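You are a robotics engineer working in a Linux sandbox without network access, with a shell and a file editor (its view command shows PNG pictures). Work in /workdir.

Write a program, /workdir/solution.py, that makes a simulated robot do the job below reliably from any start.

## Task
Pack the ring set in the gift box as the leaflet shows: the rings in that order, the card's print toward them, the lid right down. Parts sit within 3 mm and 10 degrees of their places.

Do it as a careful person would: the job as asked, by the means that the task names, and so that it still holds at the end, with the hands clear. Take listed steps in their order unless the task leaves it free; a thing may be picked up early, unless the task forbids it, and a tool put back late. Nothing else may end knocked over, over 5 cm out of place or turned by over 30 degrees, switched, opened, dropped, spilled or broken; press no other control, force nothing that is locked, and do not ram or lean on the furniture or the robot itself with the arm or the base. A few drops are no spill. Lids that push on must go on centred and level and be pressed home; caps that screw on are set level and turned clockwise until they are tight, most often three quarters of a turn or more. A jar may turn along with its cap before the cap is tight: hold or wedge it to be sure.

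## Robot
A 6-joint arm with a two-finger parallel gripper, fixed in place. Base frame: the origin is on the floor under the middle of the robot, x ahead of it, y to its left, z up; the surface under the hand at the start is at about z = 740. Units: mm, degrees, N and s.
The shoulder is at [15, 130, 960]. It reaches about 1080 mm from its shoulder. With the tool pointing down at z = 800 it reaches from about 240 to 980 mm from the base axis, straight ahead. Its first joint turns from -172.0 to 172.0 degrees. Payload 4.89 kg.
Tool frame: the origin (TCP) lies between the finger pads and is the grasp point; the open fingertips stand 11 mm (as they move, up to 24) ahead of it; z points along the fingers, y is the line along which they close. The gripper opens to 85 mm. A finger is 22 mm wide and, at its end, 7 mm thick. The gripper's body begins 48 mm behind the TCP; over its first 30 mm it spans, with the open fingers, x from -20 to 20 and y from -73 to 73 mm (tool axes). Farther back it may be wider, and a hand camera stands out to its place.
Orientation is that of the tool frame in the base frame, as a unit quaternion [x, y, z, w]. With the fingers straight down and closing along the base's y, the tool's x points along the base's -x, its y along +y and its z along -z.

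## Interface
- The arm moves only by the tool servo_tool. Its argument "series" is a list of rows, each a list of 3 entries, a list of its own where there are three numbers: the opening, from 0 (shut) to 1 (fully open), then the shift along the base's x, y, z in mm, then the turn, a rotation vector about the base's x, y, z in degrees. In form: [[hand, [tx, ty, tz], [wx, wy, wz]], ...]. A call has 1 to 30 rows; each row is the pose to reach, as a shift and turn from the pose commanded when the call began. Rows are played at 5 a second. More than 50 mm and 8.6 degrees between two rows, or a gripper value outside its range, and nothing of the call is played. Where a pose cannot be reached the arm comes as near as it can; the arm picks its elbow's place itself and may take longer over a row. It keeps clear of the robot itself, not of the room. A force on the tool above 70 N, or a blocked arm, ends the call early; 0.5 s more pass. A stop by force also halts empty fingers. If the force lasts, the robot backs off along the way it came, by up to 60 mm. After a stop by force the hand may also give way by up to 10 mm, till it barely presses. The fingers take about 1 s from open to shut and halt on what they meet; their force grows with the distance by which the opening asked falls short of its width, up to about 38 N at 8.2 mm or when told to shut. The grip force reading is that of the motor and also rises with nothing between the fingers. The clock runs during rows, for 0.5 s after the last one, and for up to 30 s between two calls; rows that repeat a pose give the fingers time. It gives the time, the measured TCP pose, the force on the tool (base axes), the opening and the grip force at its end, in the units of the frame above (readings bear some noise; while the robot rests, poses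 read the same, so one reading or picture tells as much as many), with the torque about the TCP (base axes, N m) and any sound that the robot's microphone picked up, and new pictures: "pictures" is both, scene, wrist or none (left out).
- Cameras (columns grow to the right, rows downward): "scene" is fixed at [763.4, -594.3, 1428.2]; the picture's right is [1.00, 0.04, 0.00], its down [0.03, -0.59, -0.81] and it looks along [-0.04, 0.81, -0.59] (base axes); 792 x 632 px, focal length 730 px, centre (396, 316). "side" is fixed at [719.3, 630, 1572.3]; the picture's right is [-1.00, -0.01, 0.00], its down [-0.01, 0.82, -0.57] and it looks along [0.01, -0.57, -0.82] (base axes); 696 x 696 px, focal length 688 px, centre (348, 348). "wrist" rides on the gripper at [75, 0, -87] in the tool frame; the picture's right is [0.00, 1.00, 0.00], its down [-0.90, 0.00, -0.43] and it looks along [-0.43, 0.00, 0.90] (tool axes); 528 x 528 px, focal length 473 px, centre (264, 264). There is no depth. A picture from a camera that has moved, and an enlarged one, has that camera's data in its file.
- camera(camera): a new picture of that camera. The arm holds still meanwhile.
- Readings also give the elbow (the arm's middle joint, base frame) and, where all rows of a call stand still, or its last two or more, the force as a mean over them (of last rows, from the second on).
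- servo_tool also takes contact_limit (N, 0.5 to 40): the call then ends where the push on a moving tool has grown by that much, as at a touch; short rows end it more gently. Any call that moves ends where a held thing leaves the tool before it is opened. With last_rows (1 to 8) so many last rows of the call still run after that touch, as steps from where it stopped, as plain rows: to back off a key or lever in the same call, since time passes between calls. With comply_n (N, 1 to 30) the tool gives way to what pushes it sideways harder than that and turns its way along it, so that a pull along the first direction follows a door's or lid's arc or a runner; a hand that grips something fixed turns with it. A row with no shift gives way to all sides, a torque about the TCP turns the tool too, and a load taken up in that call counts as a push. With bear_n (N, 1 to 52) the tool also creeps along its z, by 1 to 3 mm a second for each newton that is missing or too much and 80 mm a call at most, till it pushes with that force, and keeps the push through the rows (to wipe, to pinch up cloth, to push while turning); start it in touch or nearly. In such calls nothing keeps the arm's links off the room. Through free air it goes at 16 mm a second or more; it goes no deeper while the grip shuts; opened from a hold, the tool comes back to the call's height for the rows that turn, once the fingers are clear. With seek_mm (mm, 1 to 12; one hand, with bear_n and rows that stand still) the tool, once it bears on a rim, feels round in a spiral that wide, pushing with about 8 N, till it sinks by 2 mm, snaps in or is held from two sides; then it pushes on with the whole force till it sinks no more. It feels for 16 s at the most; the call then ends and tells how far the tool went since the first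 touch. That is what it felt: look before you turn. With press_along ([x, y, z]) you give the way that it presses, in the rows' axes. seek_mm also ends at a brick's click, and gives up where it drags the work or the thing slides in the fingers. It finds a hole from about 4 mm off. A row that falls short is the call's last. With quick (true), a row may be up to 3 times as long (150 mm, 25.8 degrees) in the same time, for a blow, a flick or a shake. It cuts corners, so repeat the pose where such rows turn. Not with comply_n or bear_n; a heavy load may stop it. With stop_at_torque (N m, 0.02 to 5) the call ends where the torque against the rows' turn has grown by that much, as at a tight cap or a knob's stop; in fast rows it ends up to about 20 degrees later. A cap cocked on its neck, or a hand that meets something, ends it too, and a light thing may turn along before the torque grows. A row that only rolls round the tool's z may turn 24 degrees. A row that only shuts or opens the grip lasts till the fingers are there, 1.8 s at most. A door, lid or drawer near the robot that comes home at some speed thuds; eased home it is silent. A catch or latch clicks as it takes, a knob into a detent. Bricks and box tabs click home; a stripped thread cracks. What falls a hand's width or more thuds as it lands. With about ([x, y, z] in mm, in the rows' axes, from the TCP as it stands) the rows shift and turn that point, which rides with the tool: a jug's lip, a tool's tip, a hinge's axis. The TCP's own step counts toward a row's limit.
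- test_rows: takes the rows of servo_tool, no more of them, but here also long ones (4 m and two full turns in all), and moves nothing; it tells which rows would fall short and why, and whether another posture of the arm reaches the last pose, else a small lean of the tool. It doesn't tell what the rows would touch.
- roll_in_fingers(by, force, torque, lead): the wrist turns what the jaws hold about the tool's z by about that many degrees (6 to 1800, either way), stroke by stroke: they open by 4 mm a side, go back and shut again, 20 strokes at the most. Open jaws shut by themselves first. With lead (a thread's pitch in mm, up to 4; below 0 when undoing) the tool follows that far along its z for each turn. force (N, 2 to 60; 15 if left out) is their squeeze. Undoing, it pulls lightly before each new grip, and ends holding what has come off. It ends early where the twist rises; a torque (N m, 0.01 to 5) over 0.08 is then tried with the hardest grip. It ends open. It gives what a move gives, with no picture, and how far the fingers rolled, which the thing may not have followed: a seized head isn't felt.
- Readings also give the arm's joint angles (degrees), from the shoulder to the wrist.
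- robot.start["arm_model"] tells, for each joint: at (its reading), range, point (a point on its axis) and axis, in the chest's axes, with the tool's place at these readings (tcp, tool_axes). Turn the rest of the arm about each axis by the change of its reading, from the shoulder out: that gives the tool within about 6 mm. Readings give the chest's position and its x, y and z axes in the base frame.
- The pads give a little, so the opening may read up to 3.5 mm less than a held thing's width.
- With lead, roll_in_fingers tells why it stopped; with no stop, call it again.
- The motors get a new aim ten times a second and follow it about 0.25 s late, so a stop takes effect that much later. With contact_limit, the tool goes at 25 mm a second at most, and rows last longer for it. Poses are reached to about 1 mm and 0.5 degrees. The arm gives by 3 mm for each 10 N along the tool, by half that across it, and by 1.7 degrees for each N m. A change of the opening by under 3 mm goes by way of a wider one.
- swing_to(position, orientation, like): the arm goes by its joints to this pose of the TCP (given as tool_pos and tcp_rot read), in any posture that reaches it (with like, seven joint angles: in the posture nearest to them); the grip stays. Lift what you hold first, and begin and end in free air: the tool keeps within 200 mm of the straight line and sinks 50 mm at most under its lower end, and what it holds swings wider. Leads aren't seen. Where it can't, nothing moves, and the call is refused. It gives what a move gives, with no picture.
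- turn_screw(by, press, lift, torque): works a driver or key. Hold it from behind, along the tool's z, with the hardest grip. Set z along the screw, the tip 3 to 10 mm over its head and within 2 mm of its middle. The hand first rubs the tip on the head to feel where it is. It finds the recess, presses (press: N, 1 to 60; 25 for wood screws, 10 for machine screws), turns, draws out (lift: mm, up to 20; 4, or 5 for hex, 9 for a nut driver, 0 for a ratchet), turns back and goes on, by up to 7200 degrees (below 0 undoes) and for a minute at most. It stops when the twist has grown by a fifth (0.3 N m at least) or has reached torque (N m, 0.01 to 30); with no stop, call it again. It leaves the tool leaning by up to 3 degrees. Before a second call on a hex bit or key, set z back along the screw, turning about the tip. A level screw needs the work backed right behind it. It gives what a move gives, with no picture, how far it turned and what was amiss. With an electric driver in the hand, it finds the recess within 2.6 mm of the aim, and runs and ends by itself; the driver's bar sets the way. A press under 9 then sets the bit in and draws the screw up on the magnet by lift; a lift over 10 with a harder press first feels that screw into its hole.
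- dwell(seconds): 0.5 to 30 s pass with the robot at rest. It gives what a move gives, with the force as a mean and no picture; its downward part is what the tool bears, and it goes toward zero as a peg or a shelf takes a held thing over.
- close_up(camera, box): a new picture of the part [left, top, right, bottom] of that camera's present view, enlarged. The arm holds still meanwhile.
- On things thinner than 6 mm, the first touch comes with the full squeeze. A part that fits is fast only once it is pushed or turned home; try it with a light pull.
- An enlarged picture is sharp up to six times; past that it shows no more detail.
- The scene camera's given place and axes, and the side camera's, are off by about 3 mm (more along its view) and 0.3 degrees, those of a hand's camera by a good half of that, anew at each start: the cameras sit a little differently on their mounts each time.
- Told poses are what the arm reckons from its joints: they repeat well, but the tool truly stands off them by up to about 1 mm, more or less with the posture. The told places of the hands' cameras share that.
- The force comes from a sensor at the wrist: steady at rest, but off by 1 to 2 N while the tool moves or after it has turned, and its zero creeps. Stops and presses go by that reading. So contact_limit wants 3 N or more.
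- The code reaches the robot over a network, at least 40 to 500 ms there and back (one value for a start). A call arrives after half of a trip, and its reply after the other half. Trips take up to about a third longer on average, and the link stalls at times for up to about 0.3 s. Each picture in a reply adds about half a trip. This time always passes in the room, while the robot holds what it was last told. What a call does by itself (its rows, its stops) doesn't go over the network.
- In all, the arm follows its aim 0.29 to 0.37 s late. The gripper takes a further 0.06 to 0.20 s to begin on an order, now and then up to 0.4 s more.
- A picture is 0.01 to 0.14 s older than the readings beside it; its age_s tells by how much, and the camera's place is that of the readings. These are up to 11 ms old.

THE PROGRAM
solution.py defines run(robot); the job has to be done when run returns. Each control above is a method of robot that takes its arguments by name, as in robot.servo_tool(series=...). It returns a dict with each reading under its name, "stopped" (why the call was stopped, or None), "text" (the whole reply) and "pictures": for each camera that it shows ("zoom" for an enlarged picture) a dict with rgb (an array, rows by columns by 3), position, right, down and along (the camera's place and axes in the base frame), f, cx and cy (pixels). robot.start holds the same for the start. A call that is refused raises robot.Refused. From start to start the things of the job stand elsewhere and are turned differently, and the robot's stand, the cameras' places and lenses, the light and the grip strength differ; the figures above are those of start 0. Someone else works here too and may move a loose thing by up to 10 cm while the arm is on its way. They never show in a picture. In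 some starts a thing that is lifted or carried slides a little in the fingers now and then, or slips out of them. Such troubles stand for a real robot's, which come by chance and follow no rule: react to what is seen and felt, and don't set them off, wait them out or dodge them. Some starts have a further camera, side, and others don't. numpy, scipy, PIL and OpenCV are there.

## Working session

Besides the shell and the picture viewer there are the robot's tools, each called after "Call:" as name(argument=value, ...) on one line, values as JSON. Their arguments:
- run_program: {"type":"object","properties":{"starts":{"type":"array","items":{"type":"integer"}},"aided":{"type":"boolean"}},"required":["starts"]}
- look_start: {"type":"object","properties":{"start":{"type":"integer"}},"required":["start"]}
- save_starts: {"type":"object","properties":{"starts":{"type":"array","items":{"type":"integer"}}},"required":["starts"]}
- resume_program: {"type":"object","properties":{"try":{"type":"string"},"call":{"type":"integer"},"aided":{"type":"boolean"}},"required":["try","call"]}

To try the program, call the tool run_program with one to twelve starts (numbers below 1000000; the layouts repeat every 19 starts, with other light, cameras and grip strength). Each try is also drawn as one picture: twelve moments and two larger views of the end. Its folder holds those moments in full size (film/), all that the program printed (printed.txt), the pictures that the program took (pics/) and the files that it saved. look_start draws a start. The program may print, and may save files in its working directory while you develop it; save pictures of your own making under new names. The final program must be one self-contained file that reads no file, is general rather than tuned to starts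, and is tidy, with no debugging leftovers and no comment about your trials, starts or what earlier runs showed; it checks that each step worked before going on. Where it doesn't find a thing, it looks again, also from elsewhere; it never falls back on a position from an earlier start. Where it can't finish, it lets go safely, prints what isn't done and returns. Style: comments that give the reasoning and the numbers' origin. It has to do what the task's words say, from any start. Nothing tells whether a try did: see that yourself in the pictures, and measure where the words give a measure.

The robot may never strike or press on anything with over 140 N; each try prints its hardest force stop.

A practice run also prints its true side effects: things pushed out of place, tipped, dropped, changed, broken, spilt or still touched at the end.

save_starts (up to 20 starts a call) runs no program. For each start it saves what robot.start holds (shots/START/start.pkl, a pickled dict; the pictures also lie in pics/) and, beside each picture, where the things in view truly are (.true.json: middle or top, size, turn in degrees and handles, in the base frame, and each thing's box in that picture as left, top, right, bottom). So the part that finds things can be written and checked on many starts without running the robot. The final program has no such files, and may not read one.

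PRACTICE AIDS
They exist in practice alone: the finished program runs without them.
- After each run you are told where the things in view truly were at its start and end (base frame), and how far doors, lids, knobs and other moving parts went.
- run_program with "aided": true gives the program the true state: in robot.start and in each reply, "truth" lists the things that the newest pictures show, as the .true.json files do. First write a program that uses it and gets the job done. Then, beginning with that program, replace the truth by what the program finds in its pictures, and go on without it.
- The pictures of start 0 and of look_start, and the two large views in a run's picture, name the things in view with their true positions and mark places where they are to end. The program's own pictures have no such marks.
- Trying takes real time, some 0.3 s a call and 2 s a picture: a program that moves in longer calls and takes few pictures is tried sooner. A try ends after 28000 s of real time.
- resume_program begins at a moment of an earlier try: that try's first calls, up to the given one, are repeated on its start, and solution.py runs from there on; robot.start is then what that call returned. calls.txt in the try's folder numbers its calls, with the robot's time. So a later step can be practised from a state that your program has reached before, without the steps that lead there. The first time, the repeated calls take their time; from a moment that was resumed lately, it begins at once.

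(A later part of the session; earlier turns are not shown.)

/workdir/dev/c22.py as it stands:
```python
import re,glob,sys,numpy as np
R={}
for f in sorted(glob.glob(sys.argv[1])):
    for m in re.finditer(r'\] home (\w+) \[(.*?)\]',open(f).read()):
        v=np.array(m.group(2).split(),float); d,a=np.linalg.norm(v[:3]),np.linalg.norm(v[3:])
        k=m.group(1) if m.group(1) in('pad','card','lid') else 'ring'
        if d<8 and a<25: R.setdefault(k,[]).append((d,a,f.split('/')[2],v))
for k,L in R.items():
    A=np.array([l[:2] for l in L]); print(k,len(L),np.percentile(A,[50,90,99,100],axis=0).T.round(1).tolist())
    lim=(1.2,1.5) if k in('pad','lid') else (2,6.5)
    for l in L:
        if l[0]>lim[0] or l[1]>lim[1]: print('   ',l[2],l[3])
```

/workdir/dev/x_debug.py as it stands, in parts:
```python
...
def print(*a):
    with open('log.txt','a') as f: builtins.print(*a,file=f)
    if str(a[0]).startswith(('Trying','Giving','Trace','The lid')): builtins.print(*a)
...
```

Call:
run_program(starts=[112,113,114,115,116,117,118,119,120,121,122,123])

```text
start 112: the program ran to its end; ended at 1100 s after 554 calls; force stops 0; side effects: none; picture: runs/043_start112/film.png
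truly, at the start (base frame, mm): ring pad middle [623.0, 271.0, 763.0], turned -132.0 degrees; green stone ring middle [642.0, 140.0, 766.0], turned 49.0 degrees; orange stone ring middle [447.0, 111.0, 744.0], turned 79.0 degrees; purple stone ring middle [546.0, 48.0, 744.0], turned 24.0 degrees; teal stone ring middle [509.0, 256.0, 744.0], turned 117.0 degrees; care card middle [786.0, -63.0, 771.0], turned -45.0 degrees; clear lid middle [863.0, 33.0, 770.0], turned -108.0 degrees; pink stone ring middle [591.0, 132.0, 772.0], turned -45.0 degrees; ring packing board middle [733.0, 82.0, 754.0], turned -45.0 degrees; blue gift box middle [761.0, 110.0, 760.0], turned -45.0 degrees; ring set leaflet middle [906.0, 256.0, 873.0], turned -46.0 degrees
truly, at the end (base frame, mm): ring pad middle [761.0, 109.0, 767.0], turned -45.0 degrees; green stone ring middle [729.0, 131.0, 781.0], turned 135.0 degrees; orange stone ring middle [748.0, 113.0, 781.0], turned 135.0 degrees; purple stone ring middle [766.0, 96.0, 781.0], turned -45.0 degrees; teal stone ring middle [784.0, 77.0, 781.0], turned -45.0 degrees; care card middle [772.0, 120.0, 783.0], turned -45.0 degrees; clear lid middle [762.0, 109.0, 786.0], turned -45.0 degrees; blue gift box middle [761.0, 110.0, 760.0], turned -45.0 degrees; ring packing board middle [733.0, 82.0, 754.0], turned -45.0 degrees; pink stone ring middle [591.0, 132.0, 772.0], turned -45.0 degrees; ring set leaflet middle [906.0, 256.0, 873.0], turned -46.0 degrees
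Trying again: the teal ring is no longer where it was.
The lid is in its place.

start 113: the program ran to its end; ended at 1050 s after 454 calls; force stops 0; side effects: none; picture: runs/043_start113/film.png
truly, at the start (base frame, mm): ring pad middle [576.0, 166.0, 759.0], turned -114.0 degrees; green stone ring middle [684.0, -71.0, 766.0], turned 104.0 degrees; orange stone ring middle [520.0, 74.0, 766.0], turned 127.0 degrees; purple stone ring middle [615.0, -123.0, 754.0], turned -6.0 degrees; teal stone ring middle [559.0, 59.0, 766.0], turned 139.0 degrees; care card middle [786.0, -204.0, 771.0], turned -45.0 degrees; clear lid middle [965.0, -156.0, 769.0], turned -157.0 degrees
truly, at the end (base frame, mm): ring pad middle [762.0, -32.0, 767.0], turned -45.0 degrees; green stone ring middle [730.0, -10.0, 781.0], turned 135.0 degrees; orange stone ring middle [748.0, -28.0, 781.0], turned 134.0 degrees; purple stone ring middle [766.0, -46.0, 781.0], turned -46.0 degrees; teal stone ring middle [784.0, -64.0, 781.0], turned 134.0 degrees; care card middle [773.0, -21.0, 783.0], turned -45.0 degrees; clear lid middle [761.0, -32.0, 786.0], turned 135.0 degrees; blue gift box middle [761.0, -31.0, 760.0], turned -45.0 degrees; ring packing board middle [733.0, -59.0, 754.0], turned -45.0 degrees; pink stone ring middle [591.0, -10.0, 772.0], turned -45.0 degrees; ring set leaflet middle [946.0, 169.0, 873.0], turned -36.0 degrees
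Trying again: stopped in row 12: the held thing left the tool.
Trying again: stopped in row 11: the held thing left the tool.
The lid is in its place.

start 114: the program ran to its end; ended at 1037 s after 510 calls; force stops 0; side effects: none; picture: runs/043_start114/film.png
truly, at the start (base frame, mm): ring pad middle [663.0, 325.0, 763.0], turned -81.0 degrees; green stone ring middle [673.0, 59.0, 753.0], turned -134.0 degrees; orange stone ring middle [587.0, 220.0, 750.0], turned -40.0 degrees; purple stone ring middle [720.0, 178.0, 766.0], turned -86.0 degrees; teal stone ring middle [610.0, 149.0, 744.0], turned -40.0 degrees; care card middle [856.0, 8.0, 771.0], turned -45.0 degrees; clear lid middle [1015.0, -16.0, 768.0], turned 11.0 degrees
truly, at the end (base frame, mm): ring pad middle [832.0, 181.0, 767.0], turned -45.0 degrees; green stone ring middle [800.0, 204.0, 781.0], turned 134.0 degrees; orange stone ring middle [817.0, 185.0, 781.0], turned -45.0 degrees; purple stone ring middle [835.0, 168.0, 781.0], turned -45.0 degrees; teal stone ring middle [854.0, 149.0, 781.0], turned -46.0 degrees; care card middle [843.0, 193.0, 783.0], turned -45.0 degrees; clear lid middle [832.0, 181.0, 786.0], turned 135.0 degrees; blue gift box middle [832.0, 181.0, 760.0], turned -45.0 degrees; ring packing board middle [803.0, 153.0, 754.0], turned -45.0 degrees; pink stone ring middle [662.0, 202.0, 772.0], turned -45.0 degrees; ring set leaflet middle [988.0, 403.0, 873.0], turned -45.0 degrees
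The lid is in its place.

start 115: the program ran to its end; ended at 817 s after 428 calls; force stops 0; side effects: none; picture: runs/043_start115/film.png
truly, at the start (base frame, mm): ring pad middle [660.0, 0.0, 760.0], turned -40.0 degrees; green stone ring middle [586.0, 29.0, 744.0], turned -166.0 degrees; orange stone ring middle [550.0, 140.0, 766.0], turned 122.0 degrees; purple stone ring middle [592.0, 68.0, 754.0], turned -98.0 degrees; teal stone ring middle [546.0, 273.0, 744.0], turned 65.0 degrees; care card middle [786.0, -63.0, 771.0], turned -45.0 degrees; clear lid middle [913.0, 57.0, 769.0], turned -89.0 degrees; pink stone ring middle [591.0, 132.0, 772.0], turned -45.0 degrees
truly, at the end (base frame, mm): ring pad middle [762.0, 111.0, 767.0], turned -45.0 degrees; green stone ring middle [731.0, 132.0, 781.0], turned -45.0 degrees; orange stone ring middle [748.0, 115.0, 781.0], turned 135.0 degrees; purple stone ring middle [767.0, 97.0, 781.0], turned -44.0 degrees; teal stone ring middle [784.0, 79.0, 781.0], turned -45.0 degrees; care card middle [774.0, 122.0, 783.0], turned -45.0 degrees; clear lid middle [763.0, 110.0, 786.0], turned -45.0 degrees; blue gift box middle [762.0, 110.0, 760.0], turned -45.0 degrees; ring packing board middle [733.0, 82.0, 754.0], turned -45.0 degrees; pink stone ring middle [591.0, 132.0, 772.0], turned -45.0 degrees; ring set leaflet middle [934.0, 324.0, 873.0], turned -36.0 degrees
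The lid is in its place.

start 116: the program ran to its end; ended at 892 s after 486 calls; force stops 0; side effects: set teal on the floor; picture: runs/043_start116/film.png
truly, at the start (base frame, mm): ring pad middle [765.0, 256.0, 763.0], turned 145.0 degrees; green stone ring middle [690.0, 30.0, 744.0], turned 62.0 degrees; orange stone ring middle [656.0, 116.0, 744.0], turned 81.0 degrees; purple stone ring middle [700.0, 5.0, 744.0], turned -25.0 degrees; teal stone ring middle [677.0, 59.0, 754.0], turned -99.0 degrees; care card middle [927.0, -63.0, 771.0], turned -45.0 degrees; clear lid middle [1037.0, -31.0, 770.0], turned 59.0 degrees; pink stone ring middle [733.0, 132.0, 772.0], turned -45.0 degrees
truly, at the end (base frame, mm): ring pad middle [903.0, 110.0, 767.0], turned -45.0 degrees; green stone ring middle [871.0, 132.0, 781.0], turned -45.0 degrees; orange stone ring middle [889.0, 115.0, 781.0], turned -45.0 degrees; purple stone ring middle [907.0, 96.0, 781.0], turned -44.0 degrees; teal stone ring middle [279.0, 111.0, 4.0], turned 78.0 degrees; care card middle [927.0, -63.0, 771.0], turned -45.0 degrees; clear lid middle [1037.0, -31.0, 770.0], turned 59.0 degrees; ring packing board middle [874.0, 82.0, 754.0], turned -45.0 degrees; blue gift box middle [902.0, 110.0, 760.0], turned -45.0 degrees; pink stone ring middle [733.0, 132.0, 772.0], turned -45.0 degrees; ring set leaflet middle [1081.0, 238.0, 873.0], turned -44.0 degrees
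Trying again: stopped in row 12: the held thing left the tool.
Giving up: the teal ring is not to be seen. Not packed: teal ring, card, lid.

start 117: the program ran to its end; ended at 770 s after 349 calls; force stops 0; side effects: none; picture: runs/043_start117/film.png
truly, at the start (base frame, mm): ring pad middle [699.0, 185.0, 763.0], turned 5.0 degrees; green stone ring middle [617.0, -7.0, 766.0], turned 148.0 degrees; orange stone ring middle [537.0, 75.0, 766.0], turned 116.0 degrees; purple stone ring middle [668.0, -97.0, 754.0], turned 165.0 degrees; teal stone ring middle [590.0, 16.0, 766.0], turned 11.0 degrees; care card middle [821.0, -169.0, 771.0], turned -45.0 degrees; clear lid middle [901.0, -59.0, 770.0], turned -141.0 degrees; pink stone ring middle [626.0, 25.0, 772.0], turned -45.0 degrees
truly, at the end (base frame, mm): ring pad middle [797.0, 4.0, 767.0], turned -45.0 degrees; green stone ring middle [765.0, 26.0, 781.0], turned 134.0 degrees; orange stone ring middle [783.0, 8.0, 781.0], turned 134.0 degrees; purple stone ring middle [801.0, -10.0, 781.0], turned 134.0 degrees; teal stone ring middle [819.0, -28.0, 781.0], turned -46.0 degrees; care card middle [809.0, 16.0, 783.0], turned -45.0 degrees; clear lid middle [797.0, 4.0, 786.0], turned 135.0 degrees; blue gift box middle [797.0, 4.0, 760.0], turned -45.0 degrees; ring packing board middle [768.0, -24.0, 754.0], turned -45.0 degrees; pink stone ring middle [627.0, 25.0, 772.0], turned -45.0 degrees; ring set leaflet middle [1011.0, 195.0, 873.0], turned -56.0 degrees
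The lid is in its place.

start 118: the program ran to its end; ended at 870 s after 430 calls; force stops 0; side effects: none; picture: runs/043_start118/film.png
truly, at the start (base frame, mm): ring pad middle [448.0, 215.0, 757.0], turned -22.0 degrees; green stone ring middle [687.0, 158.0, 766.0], turned -65.0 degrees; orange stone ring middle [581.0, 204.0, 766.0], turned 149.0 degrees; purple stone ring middle [637.0, 116.0, 766.0], turned -15.0 degrees; teal stone ring middle [549.0, 279.0, 754.0], turned 120.0 degrees; care card middle [786.0, -63.0, 771.0], turned -45.0 degrees; clear lid middle [878.0, -6.0, 770.0], turned -45.0 degrees; pink stone ring middle [591.0, 132.0, 772.0], turned -45.0 degrees; ring packing board middle [733.0, 82.0, 754.0], turned -45.0 degrees; blue gift box middle [761.0, 110.0, 760.0], turned -45.0 degrees
truly, at the end (base frame, mm): ring pad middle [761.0, 110.0, 767.0], turned -45.0 degrees; green stone ring middle [729.0, 132.0, 781.0], turned -45.0 degrees; orange stone ring middle [748.0, 113.0, 781.0], turned 134.0 degrees; purple stone ring middle [765.0, 95.0, 781.0], turned -45.0 degrees; teal stone ring middle [784.0, 78.0, 781.0], turned 135.0 degrees; care card middle [773.0, 121.0, 783.0], turned -45.0 degrees; clear lid middle [762.0, 110.0, 786.0], turned -45.0 degrees; blue gift box middle [761.0, 110.0, 760.0], turned -45.0 degrees; ring packing board middle [733.0, 82.0, 754.0], turned -45.0 degrees; pink stone ring middle [591.0, 132.0, 772.0], turned -45.0 degrees; ring set leaflet middle [945.0, 283.0, 873.0], turned -41.0 degrees
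The lid is in its place.

start 119: the program ran to its end; ended at 887 s after 415 calls; force stops 0; side effects: none; picture: runs/043_start119/film.png
truly, at the start (base frame, mm): ring pad middle [742.0, 326.0, 758.0], turned 153.0 degrees; green stone ring middle [689.0, 174.0, 766.0], turned 86.0 degrees; orange stone ring middle [621.0, 236.0, 766.0], turned 177.0 degrees; purple stone ring middle [665.0, 51.0, 754.0], turned 102.0 degrees; teal stone ring middle [535.0, 115.0, 744.0], turned -18.0 degrees; care card middle [821.0, -28.0, 771.0], turned -45.0 degrees; clear lid middle [999.0, 39.0, 769.0], turned 51.0 degrees
truly, at the end (base frame, mm): ring pad middle [796.0, 145.0, 767.0], turned -45.0 degrees; green stone ring middle [764.0, 167.0, 781.0], turned 135.0 degrees; orange stone ring middle [782.0, 149.0, 781.0], turned 135.0 degrees; purple stone ring middle [800.0, 132.0, 781.0], turned 134.0 degrees; teal stone ring middle [818.0, 113.0, 781.0], turned -45.0 degrees; care card middle [807.0, 157.0, 783.0], turned -45.0 degrees; clear lid middle [796.0, 145.0, 786.0], turned 135.0 degrees; blue gift box middle [796.0, 146.0, 760.0], turned -45.0 degrees; ring packing board middle [768.0, 117.0, 754.0], turned -45.0 degrees; pink stone ring middle [627.0, 167.0, 772.0], turned -45.0 degrees; ring set leaflet middle [989.0, 358.0, 873.0], turned -52.0 degrees
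Trying again: the pad is no longer where it was.
The lid is in its place.

start 120: the program ran to its end; ended at 908 s after 429 calls; force stops 0; side effects: none; picture: runs/043_start120/film.png
truly, at the start (base frame, mm): ring pad middle [741.0, 18.0, 763.0], turned 33.0 degrees; green stone ring middle [664.0, 193.0, 766.0], turned 0.0 degrees; orange stone ring middle [592.0, 230.0, 751.0], turned 26.0 degrees; purple stone ring middle [711.0, 134.0, 766.0], turned 53.0 degrees; teal stone ring middle [576.0, 134.0, 744.0], turned -49.0 degrees; care card middle [856.0, -63.0, 771.0], turned -45.0 degrees; clear lid middle [970.0, 78.0, 768.0], turned 54.0 degrees; pink stone ring middle [662.0, 132.0, 772.0], turned -45.0 degrees
truly, at the end (base frame, mm): ring pad middle [832.0, 109.0, 767.0], turned -45.0 degrees; green stone ring middle [800.0, 131.0, 781.0], turned -45.0 degrees; orange stone ring middle [817.0, 113.0, 781.0], turned 135.0 degrees; purple stone ring middle [836.0, 95.0, 781.0], turned 134.0 degrees; teal stone ring middle [854.0, 78.0, 781.0], turned -46.0 degrees; care card middle [843.0, 120.0, 783.0], turned -45.0 degrees; clear lid middle [832.0, 109.0, 786.0], turned 135.0 degrees; blue gift box middle [832.0, 110.0, 760.0], turned -45.0 degrees; ring packing board middle [803.0, 82.0, 754.0], turned -45.0 degrees; pink stone ring middle [662.0, 132.0, 772.0], turned -45.0 degrees; ring set leaflet middle [1045.0, 277.0, 873.0], turned -51.0 degrees
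The lid is in its place.

start 121: the program ran to its end; ended at 806 s after 395 calls; force stops 0; side effects: none; picture: runs/043_start121/film.png
truly, at the start (base frame, mm): ring pad middle [795.0, -30.0, 763.0], turned 136.0 degrees; green stone ring middle [606.0, 22.0, 754.0], turned -95.0 degrees; orange stone ring middle [527.0, 164.0, 744.0], turned -39.0 degrees; purple stone ring middle [630.0, -12.0, 744.0], turned -49.0 degrees; teal stone ring middle [521.0, 98.0, 754.0], turned -116.0 degrees; care card middle [856.0, -134.0, 771.0], turned -45.0 degrees; clear lid middle [945.0, -28.0, 770.0], turned 137.0 degrees; pink stone ring middle [662.0, 61.0, 772.0], turned -45.0 degrees
truly, at the end (base frame, mm): ring pad middle [833.0, 40.0, 767.0], turned -45.0 degrees; green stone ring middle [801.0, 62.0, 781.0], turned -45.0 degrees; orange stone ring middle [819.0, 45.0, 781.0], turned -45.0 degrees; purple stone ring middle [837.0, 26.0, 781.0], turned -45.0 degrees; teal stone ring middle [855.0, 8.0, 781.0], turned -45.0 degrees; care card middle [844.0, 52.0, 783.0], turned -45.0 degrees; clear lid middle [833.0, 40.0, 786.0], turned 135.0 degrees; blue gift box middle [832.0, 40.0, 760.0], turned -45.0 degrees; ring packing board middle [803.0, 11.0, 754.0], turned -45.0 degrees; pink stone ring middle [662.0, 61.0, 772.0], turned -45.0 degrees; ring set leaflet middle [991.0, 195.0, 873.0], turned -46.0 degrees
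The lid is in its place.

start 122: the program ran to its end; ended at 891 s after 430 calls; force stops 0; side effects: none; picture: runs/043_start122/film.png
truly, at the start (base frame, mm): ring pad middle [585.0, 210.0, 763.0], turned -125.0 degrees; green stone ring middle [474.0, -3.0, 744.0], turned 163.0 degrees; orange stone ring middle [420.0, 99.0, 744.0], turned -147.0 degrees; purple stone ring middle [600.0, 107.0, 766.0], turned 8.0 degrees; teal stone ring middle [472.0, 165.0, 766.0], turned 28.0 degrees; care card middle [750.0, -98.0, 771.0], turned -45.0 degrees; clear lid middle [832.0, -5.0, 770.0], turned -172.0 degrees; pink stone ring middle [556.0, 96.0, 772.0], turned -45.0 degrees; ring packing board middle [697.0, 47.0, 754.0], turned -45.0 degrees; blue gift box middle [725.0, 75.0, 760.0], turned -45.0 degrees
truly, at the end (base frame, mm): ring pad middle [727.0, 74.0, 767.0], turned -45.0 degrees; green stone ring middle [695.0, 96.0, 781.0], turned 135.0 degrees; orange stone ring middle [712.0, 78.0, 781.0], turned 134.0 degrees; purple stone ring middle [731.0, 60.0, 781.0], turned -47.0 degrees; teal stone ring middle [748.0, 42.0, 781.0], turned -46.0 degrees; care card middle [738.0, 86.0, 783.0], turned -45.0 degrees; clear lid middle [726.0, 74.0, 786.0], turned 135.0 degrees; blue gift box middle [726.0, 74.0, 760.0], turned -45.0 degrees; ring packing board middle [697.0, 47.0, 754.0], turned -45.0 degrees; pink stone ring middle [556.0, 96.0, 772.0], turned -45.0 degrees; ring set leaflet middle [949.0, 256.0, 873.0], turned -45.0 degrees
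The lid is in its place.

start 123: the program ran to its end; ended at 737 s after 418 calls; force stops 0; side effects: none; picture: runs/043_start123/film.png
truly, at the start (base frame, mm): ring pad middle [654.0, 238.0, 762.0], turned -144.0 degrees; green stone ring middle [486.0, 30.0, 754.0], turned -140.0 degrees; orange stone ring middle [403.0, 162.0, 744.0], turned 49.0 degrees; purple stone ring middle [532.0, 78.0, 766.0], turned -134.0 degrees; teal stone ring middle [525.0, 201.0, 766.0], turned -60.0 degrees; care card middle [715.0, -63.0, 771.0], turned -45.0 degrees; clear lid middle [849.0, -41.0, 770.0], turned 75.0 degrees; ring packing board middle [662.0, 82.0, 754.0], turned -45.0 degrees; pink stone ring middle [520.0, 132.0, 772.0], turned -45.0 degrees; blue gift box middle [690.0, 110.0, 760.0], turned -45.0 degrees
truly, at the end (base frame, mm): ring pad middle [689.0, 110.0, 767.0], turned -45.0 degrees; green stone ring middle [658.0, 131.0, 781.0], turned -45.0 degrees; orange stone ring middle [676.0, 113.0, 781.0], turned -45.0 degrees; purple stone ring middle [694.0, 96.0, 781.0], turned -45.0 degrees; teal stone ring middle [712.0, 78.0, 781.0], turned -45.0 degrees; care card middle [700.0, 121.0, 783.0], turned -45.0 degrees; clear lid middle [689.0, 110.0, 786.0], turned 135.0 degrees; blue gift box middle [690.0, 110.0, 760.0], turned -45.0 degrees; ring packing board middle [662.0, 82.0, 754.0], turned -45.0 degrees; pink stone ring middle [520.0, 132.0, 772.0], turned -45.0 degrees; ring set leaflet middle [897.0, 278.0, 873.0], turned -48.0 degrees
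The lid is in its place.
```

```bash
cd /workdir/dev; grep -h calibrated ../runs/043*/log.txt | sed -E 's/np.float64\(([0-9.]{4})[0-9]*\)/\1/g' | cut -c1-80; python3 c22.py '../runs/043*/log.txt'
```

```text
[20 32s] calibrated box [0.98, 0.97, 0.93, 0.91, 0.97, 0.96, 0.87] w 40.3 0.1 F 
[21 38s] calibrated box [0.94, 0.95, 0.93, 0.92, 0.99, 0.98, 0.98] w 40.3 0.1 F 
[21 32s] calibrated box [0.99, 0.99, 0.96, 0.96, 0.98, 0.99, 0.87] w 40.0 0.0 F 
[20 29s] calibrated box [0.95, 0.96, 0.96, 0.96, 0.98, 0.98, 0.87] w 39.7 0.1 F 
[20 32s] calibrated box [0.98, 0.97, 0.96, 0.95, 0.98, 0.98, 0.98] w 40.0 0.1 F 
[20 35s] calibrated box [0.96, 0.96, 0.95, 0.93, 0.98, 0.98, 0.93] w 39.9 0.1 F 
[20 27s] calibrated box [0.93, 0.95, 0.92, 0.93, 0.99, 0.97, 0.99] w 40.0 0.1 F 
[21 35s] calibrated box [0.97, 0.97, 0.96, 0.95, 0.99, 0.98, 0.99] w 39.9 0.0 F 
[20 33s] calibrated box [0.98, 0.98, 0.96, 0.93, 0.98, 0.98, 0.98] w 40.1 0.0 F 
[20 32s] calibrated box [0.95, 0.97, 0.96, 0.95, 0.98, 0.98, 0.91] w 39.6 0.1 F 
[20 32s] calibrated box [0.98, 0.97, 0.94, 0.91, 0.98, 0.97, 0.98] w 40.8 0.0 F 
[20 26s] calibrated box [0.95, 0.96, 0.89, 0.91, 0.98, 0.98, 0.98] w 39.9 0.1 F 
pad 23 [[0.6, 1.0, 1.2, 1.3], [0.3, 0.5, 0.7, 0.7]]
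    043_start122 [ 1.23 -0.31 -0.16  0.01  0.06 -0.05]
ring 91 [[0.6, 0.9, 1.2, 1.2], [0.8, 1.4, 2.3, 2.6]]
card 22 [[0.7, 1.5, 2.1, 2.1], [0.3, 1.1, 2.9, 2.9]]
    043_start120 [-0.26 -2.02  0.66  0.9   0.04 -0.01]
lid 11 [[0.6, 1.0, 1.0, 1.0], [0.6, 0.9, 1.0, 1.0]]
```

```bash
cd /workdir/dev; grep -n -B14 -A3 "left the tool" ../runs/043_start116/log.txt | grep -v fixed | cut -c1-190 | head -30; cat slips.py; python3 slips.py '../runs/0*/log.txt' | cut -c1-200 | tail -40
```

```text
133-[316 646s] held purple #46 0.78/3 at [906.9  95.7 801.2] yaw 135.1 tilt 0.2 d [-0.12 -0.08  0.05  0.06  0.4  -0.37]
134-[322 656s] settled 4 [-0.16 -0.49  0.  ] w 10.8 17.2 F [0.1, 0.3, 0.6]
135-   [323] NOTE stopped in row 18: the force on the tool changed by as much as was ask {}
136-[323 661s] lowered purple [-0.06 -0.39  0.55  0.04 -0.32 -0.02] w 10.8 17.1 F [-0.2, 0.4, 0.8]
137-[331 675s] expect purple #47 0.92/2 at [907.   94.9 780.1] yaw 135.6 tilt 0.2 d [ 0.09 -0.04 -0.59  0.09 -0.27  0.47]
138-[331 675s] home purple [-0.47 -0.3  -0.04 -0.16 -0.07  0.46] w 85.2 0.0 F [1.7, -1.4, 0.3]
139-The purple ring is in its place.
140-[344 708s] expect teal #48 0.95/2 at [677.6  58.1 753.3] yaw -98.7 tilt 0.2 d [ 0.27 -0.34  0.33  0.14 -0.71  0.96]
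141-[344 708s] home teal [-161.62 -187.71  -26.84   -0.03    0.17  -53.84] w 85.2 0.0 F [-1.8, 2.8, -1.0]
142-[344 708s] plan teal 4 w 11 spare 9 cost 0 slants 0 0 goal [924.58  77.05 776.99]
143-[347 714s] last teal #49 0.90/1 at [677.8  58.1 753.4] yaw -98.7 tilt 0.2 d [-0.03  0.23  0.01 -0.   -0.    0.  ]
144-[350 720s] gripped teal w 11.2 18.2 F [-0.1, 0.2, -0.7]
145:   [352] NOTE stopped in row 12: the held thing left the tool; the commanded pose is {'heard': 'thud, thud'}
146:Trying again: stopped in row 12: the held thing left the tool.
147-   [353] NOTE  {'heard': 'thud'}
148-[362 745s] stock teal w 84.9 0.1 F [0.4, -0.6, -0.2]
149-[366 754s] expect teal #50 0.16/2 at [925.3  77.  780.2] yaw -45.1 tilt 0.7 d [ 0.51  0.44 -0.03 -0.58 -0.38 -0.17]
import re,glob,sys
for f in sorted(glob.glob(sys.argv[1])):
    k=0;inj=False;hist=[]
    for l in open(f):
        m=re.search(r'\[(\d+) .*gripped (\w+) w (\S+) (\S+)',l)
        if m: k+=1; g=m.groups(); inj=False; hist=[]
        if 'DROP' in l: inj=True
        m=re.search(r'\] (held|lowered)',l)
        if m: hist.append(m.group(1))
        if l.startswith('Trying') and not inj and re.search('left the tool|not in the fingers|does not show',l): print(f[8:-8],'pick',k,g,len(hist),l[14:70].strip())
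016_start66 pick 14 ('574', 'card', '54.5', '3.9') 0 the card is not in the fingers.
016_start66 pick 15 ('621', 'card', '53.6', '1.2') 0 the card is not in the fingers.
016_start66 pick 16 ('668', 'card', '54.0', '0.8') 0 the card is not in the fingers.
016_start66 pick 17 ('715', 'card', '54.5', '2.5') 0 the card is not in the fingers.
016_start66 pick 18 ('762', 'card', '54.0', '1.5') 0 the card is not in the fingers.
016_start66 pick 19 ('809', 'card', '54.7', '3.5') 0 the card is not in the fingers.
016_start66 pick 20 ('856', 'card', '51.7', '5.9') 0 the card is not in the fingers.
016_start66 pick 21 ('903', 'card', '55.2', '4.2') 0 the card is not in the fingers.
016_start66 pick 22 ('950', 'card', '54.0', '3.7') 0 the card is not in the fingers.
016_start70 pick 11 ('445', 'card', '54.7', '1.9') 0 the card is not in the fingers.
016_start70 pick 12 ('503', 'card', '0.0', '21.2') 0 the card is not in the fingers.
016_start70 pick 13 ('539', 'card', '55.0', '2.6') 0 the card is not in the fingers.
016_start70 pick 14 ('575', 'card', '55.7', '2.6') 0 the card is not in the fingers.
016_start70 pick 15 ('614', 'card', '55.7', '2.4') 0 the card is not in the fingers.
016_start70 pick 16 ('652', 'card', '55.7', '2.3') 0 the card is not in the fingers.
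016_start70 pick 17 ('688', 'card', '55.0', '2.2') 0 the card is not in the fingers.
016_start70 pick 18 ('724', 'card', '55.7', '2.4') 0 the card is not in the fingers.
016_start70 pick 19 ('760', 'card', '55.0', '2.2') 0 the card is not in the fingers.
016_start70 pick 20 ('799', 'card', '55.0', '2.4') 0 the card is not in the fingers.
016_start70 pick 21 ('835', 'card', '55.0', '2.6') 0 the card is not in the fingers.
016_start70 pick 22 ('871', 'card', '55.0', '2.1') 0 the card is not in the fingers.
027_start58 pick 11 ('380', 'card', '60.1', '13.3') 112 the card is not in the fingers.
027_start63 pick 9 ('345', 'card', '0.0', '20.4') 0 the card is not in the fingers.
027_start63 pick 11 ('492', 'card', '54.0', '0.1') 0 the card is not in the fingers.
027_start69 pick 11 ('453', 'card', '0.8', '27.2') 0 stopped in row 9: the held thing left the tool.
027_start72 pick 2 ('423', 'pad', '47.9', '13.6') 0 stopped in row 18: the held thing left the tool.
027_start74 pick 12 ('443', 'card', '0.0', '21.1') 0 the card is not in the fingers.
027_start74 pick 13 ('535', 'card', '0.0', '23.4') 0 the card is not in the fingers.
027_start74 pick 14 ('621', 'card', '54.4', '0.0') 0 the card is not in the fingers.
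027_start74 pick 15 ('737', 'card', '54.4', '0.1') 0 the card is not in the fingers.
027_start75 pick 6 ('296', 'card', '0.7', '27.6') 0 the card is not in the fingers.
027_start75 pick 11 ('857', 'card', '0.7', '27.4') 12 the card is not in the fingers.
027_start75 pick 12 ('961', 'card', '0.7', '27.4') 0 the card is not in the fingers.
027_start76 pick 4 ('193', 'green', '20.8', '38.1') 0 stopped in row 9: the held thing left the tool.
028_start108 pick 4 ('226', 'purple', '11.2', '25.2') 0 stopped in row 14: the held thing left the tool.
028_start111 pick 6 ('280', 'teal', '21.2', '14.7') 0 stopped in row 6: the held thing left the tool.
031_start1107 pick 8 ('315', 'card', '0.8', '37.4') 0 the card is not in the fingers.
043_start113 pick 1 ('104', 'pad', '48.1', '22.7') 0 stopped in row 12: the held thing left the tool.
043_start113 pick 2 ('134', 'pad', '48.1', '22.6') 0 stopped in row 11: the held thing left the tool.
043_start116 pick 10 ('350', 'teal', '11.2', '18.2') 0 stopped in row 12: the held thing left the tool.
```

View /workdir/runs/043_start116/film.png

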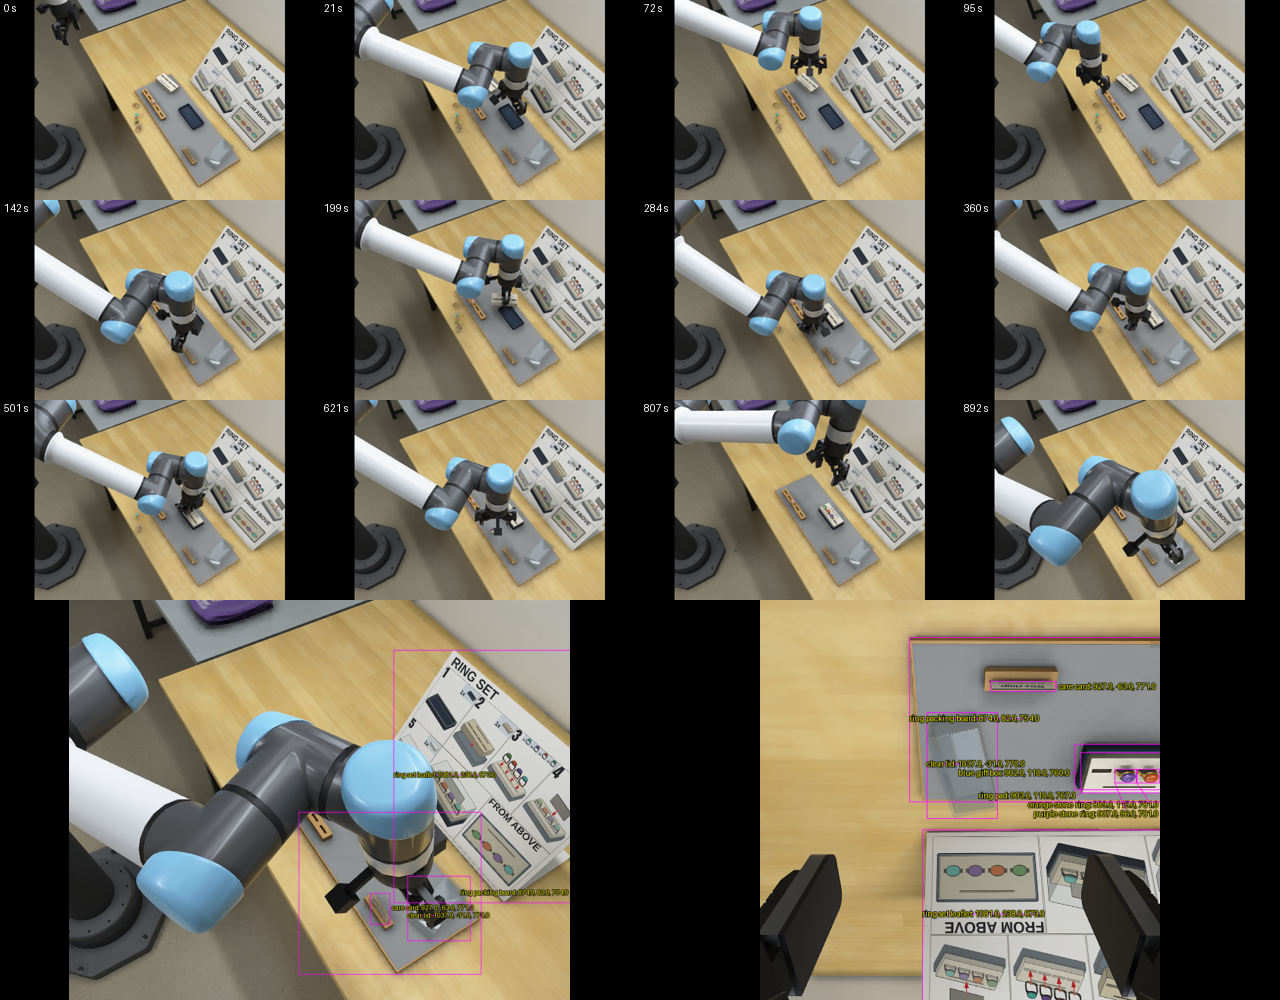

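```bash
cd /workdir/dev; cat > c24.py <<'E'
import re,glob,sys,os
for d in sorted(glob.glob('../runs/0*')):
    f=d+'/log.txt' if os.path.exists(d+'/log.txt') else d+'/printed.txt'
    if not os.path.exists(f): continue
    L=open(f).read().split('\n'); inj=False; name=None;goal=src=None
    for i,l in enumerate(L):
        m=re.search(r'gripped (\w+) w (\S+) (\S+)',l)
        if m: name=m.group(1); g=m.groups(); inj=False
        m=re.search(r'goal (\[.*\])',l); goal=m.group(1) if m else goal
        m=re.search(r'\] last .* at (\[.*?\])',l); src=m.group(1) if m else src
        if 'DROP' in l: inj=True
        if l.startswith('Trying') and 'left the tool' in l and not inj and name:
            nxt=[re.search(r'at (\[.*?\]) yaw \S+ tilt (\S+)',x).groups() for x in L[i:] if re.search(r'(measure|expect|tumbled) %s #\d+ (0.[89]|1.0)'%name,x)][:1]
            print(d[8:],g,l[25:32],src,goal,nxt,re.findall('heard.*',L[i-1]))
E
python3 c24.py; grep -l "on the floor" ../runs/*/*.txt | head
```

```text
011_start23 ('pad', '48.0', '25.3') the way [447.8 305.5 751. ] [761.99 109.69 767.16] [] []
014_start44 ('lid', '54.9', '18.5') row 8:  [969.1  77.7 768.2] [830.77 111.18 786.07] [('[970.3  76.7 768.1]', '8.9')] []
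015_start47 ('purple', '10.8', '19.7') row 8:  [532.7  80.1 765.3] [694.31  98.08 776.9 ] [('[543.2   8.1 751.1]', '112.5')] []
015_start51 ('pad', '48.1', '25.3') row 18: [671.5 302.2 761.1] [760.76 109.56 767.35] [('[695.9 251.2 763.4]', '0.7')] []
027_start69 ('card', '0.8', '27.2') row 9:  [750.5 -99.2 771.3] [737.15  86.02 782.95] [('[750.3 -99.5 771.9]', '0.4')] []
027_start72 ('pad', '47.9', '13.6') row 18: [632.8 239.8 762.8] [725.22  74.38 767.03] [('[663.9 183.2 763. ]', '0.9')] []
027_start76 ('green', '20.8', '38.1') row 9:  [771.4 104.  755.5] [775.35  97.25 762.3 ] [('[706.7  91.8 744.1]', '80.9')] ["heard': 'thud'}"]
028_start108 ('purple', '11.2', '25.2') row 14: [541.6  41.6 752.9] [765.62  96.24 777.07] [('[593.2  11.5 743.5]', '81.4')] []
028_start111 ('teal', '21.2', '14.7') row 6:  [569.  142.1 743.8] [740.39  62.07 762.55] [('[709.  109.1 762.2]', '113.6')] []
043_start113 ('pad', '48.1', '22.7') row 12: [576.5 166.2 758.4] [760.72 -30.84 766.58] [('[604.7 142.8 763.2]', '1.9')] []
043_start113 ('pad', '48.1', '22.6') row 11: [604.6 142.8 762.4] [760.72 -30.84 766.58] [('[626.3 119.7 763.1]', '1.6')] []
043_start116 ('teal', '11.2', '18.2') row 12: [677.8  58.1 753.4] [924.58  77.05 776.99] [] ["heard': 'thud, thud'}"]
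```

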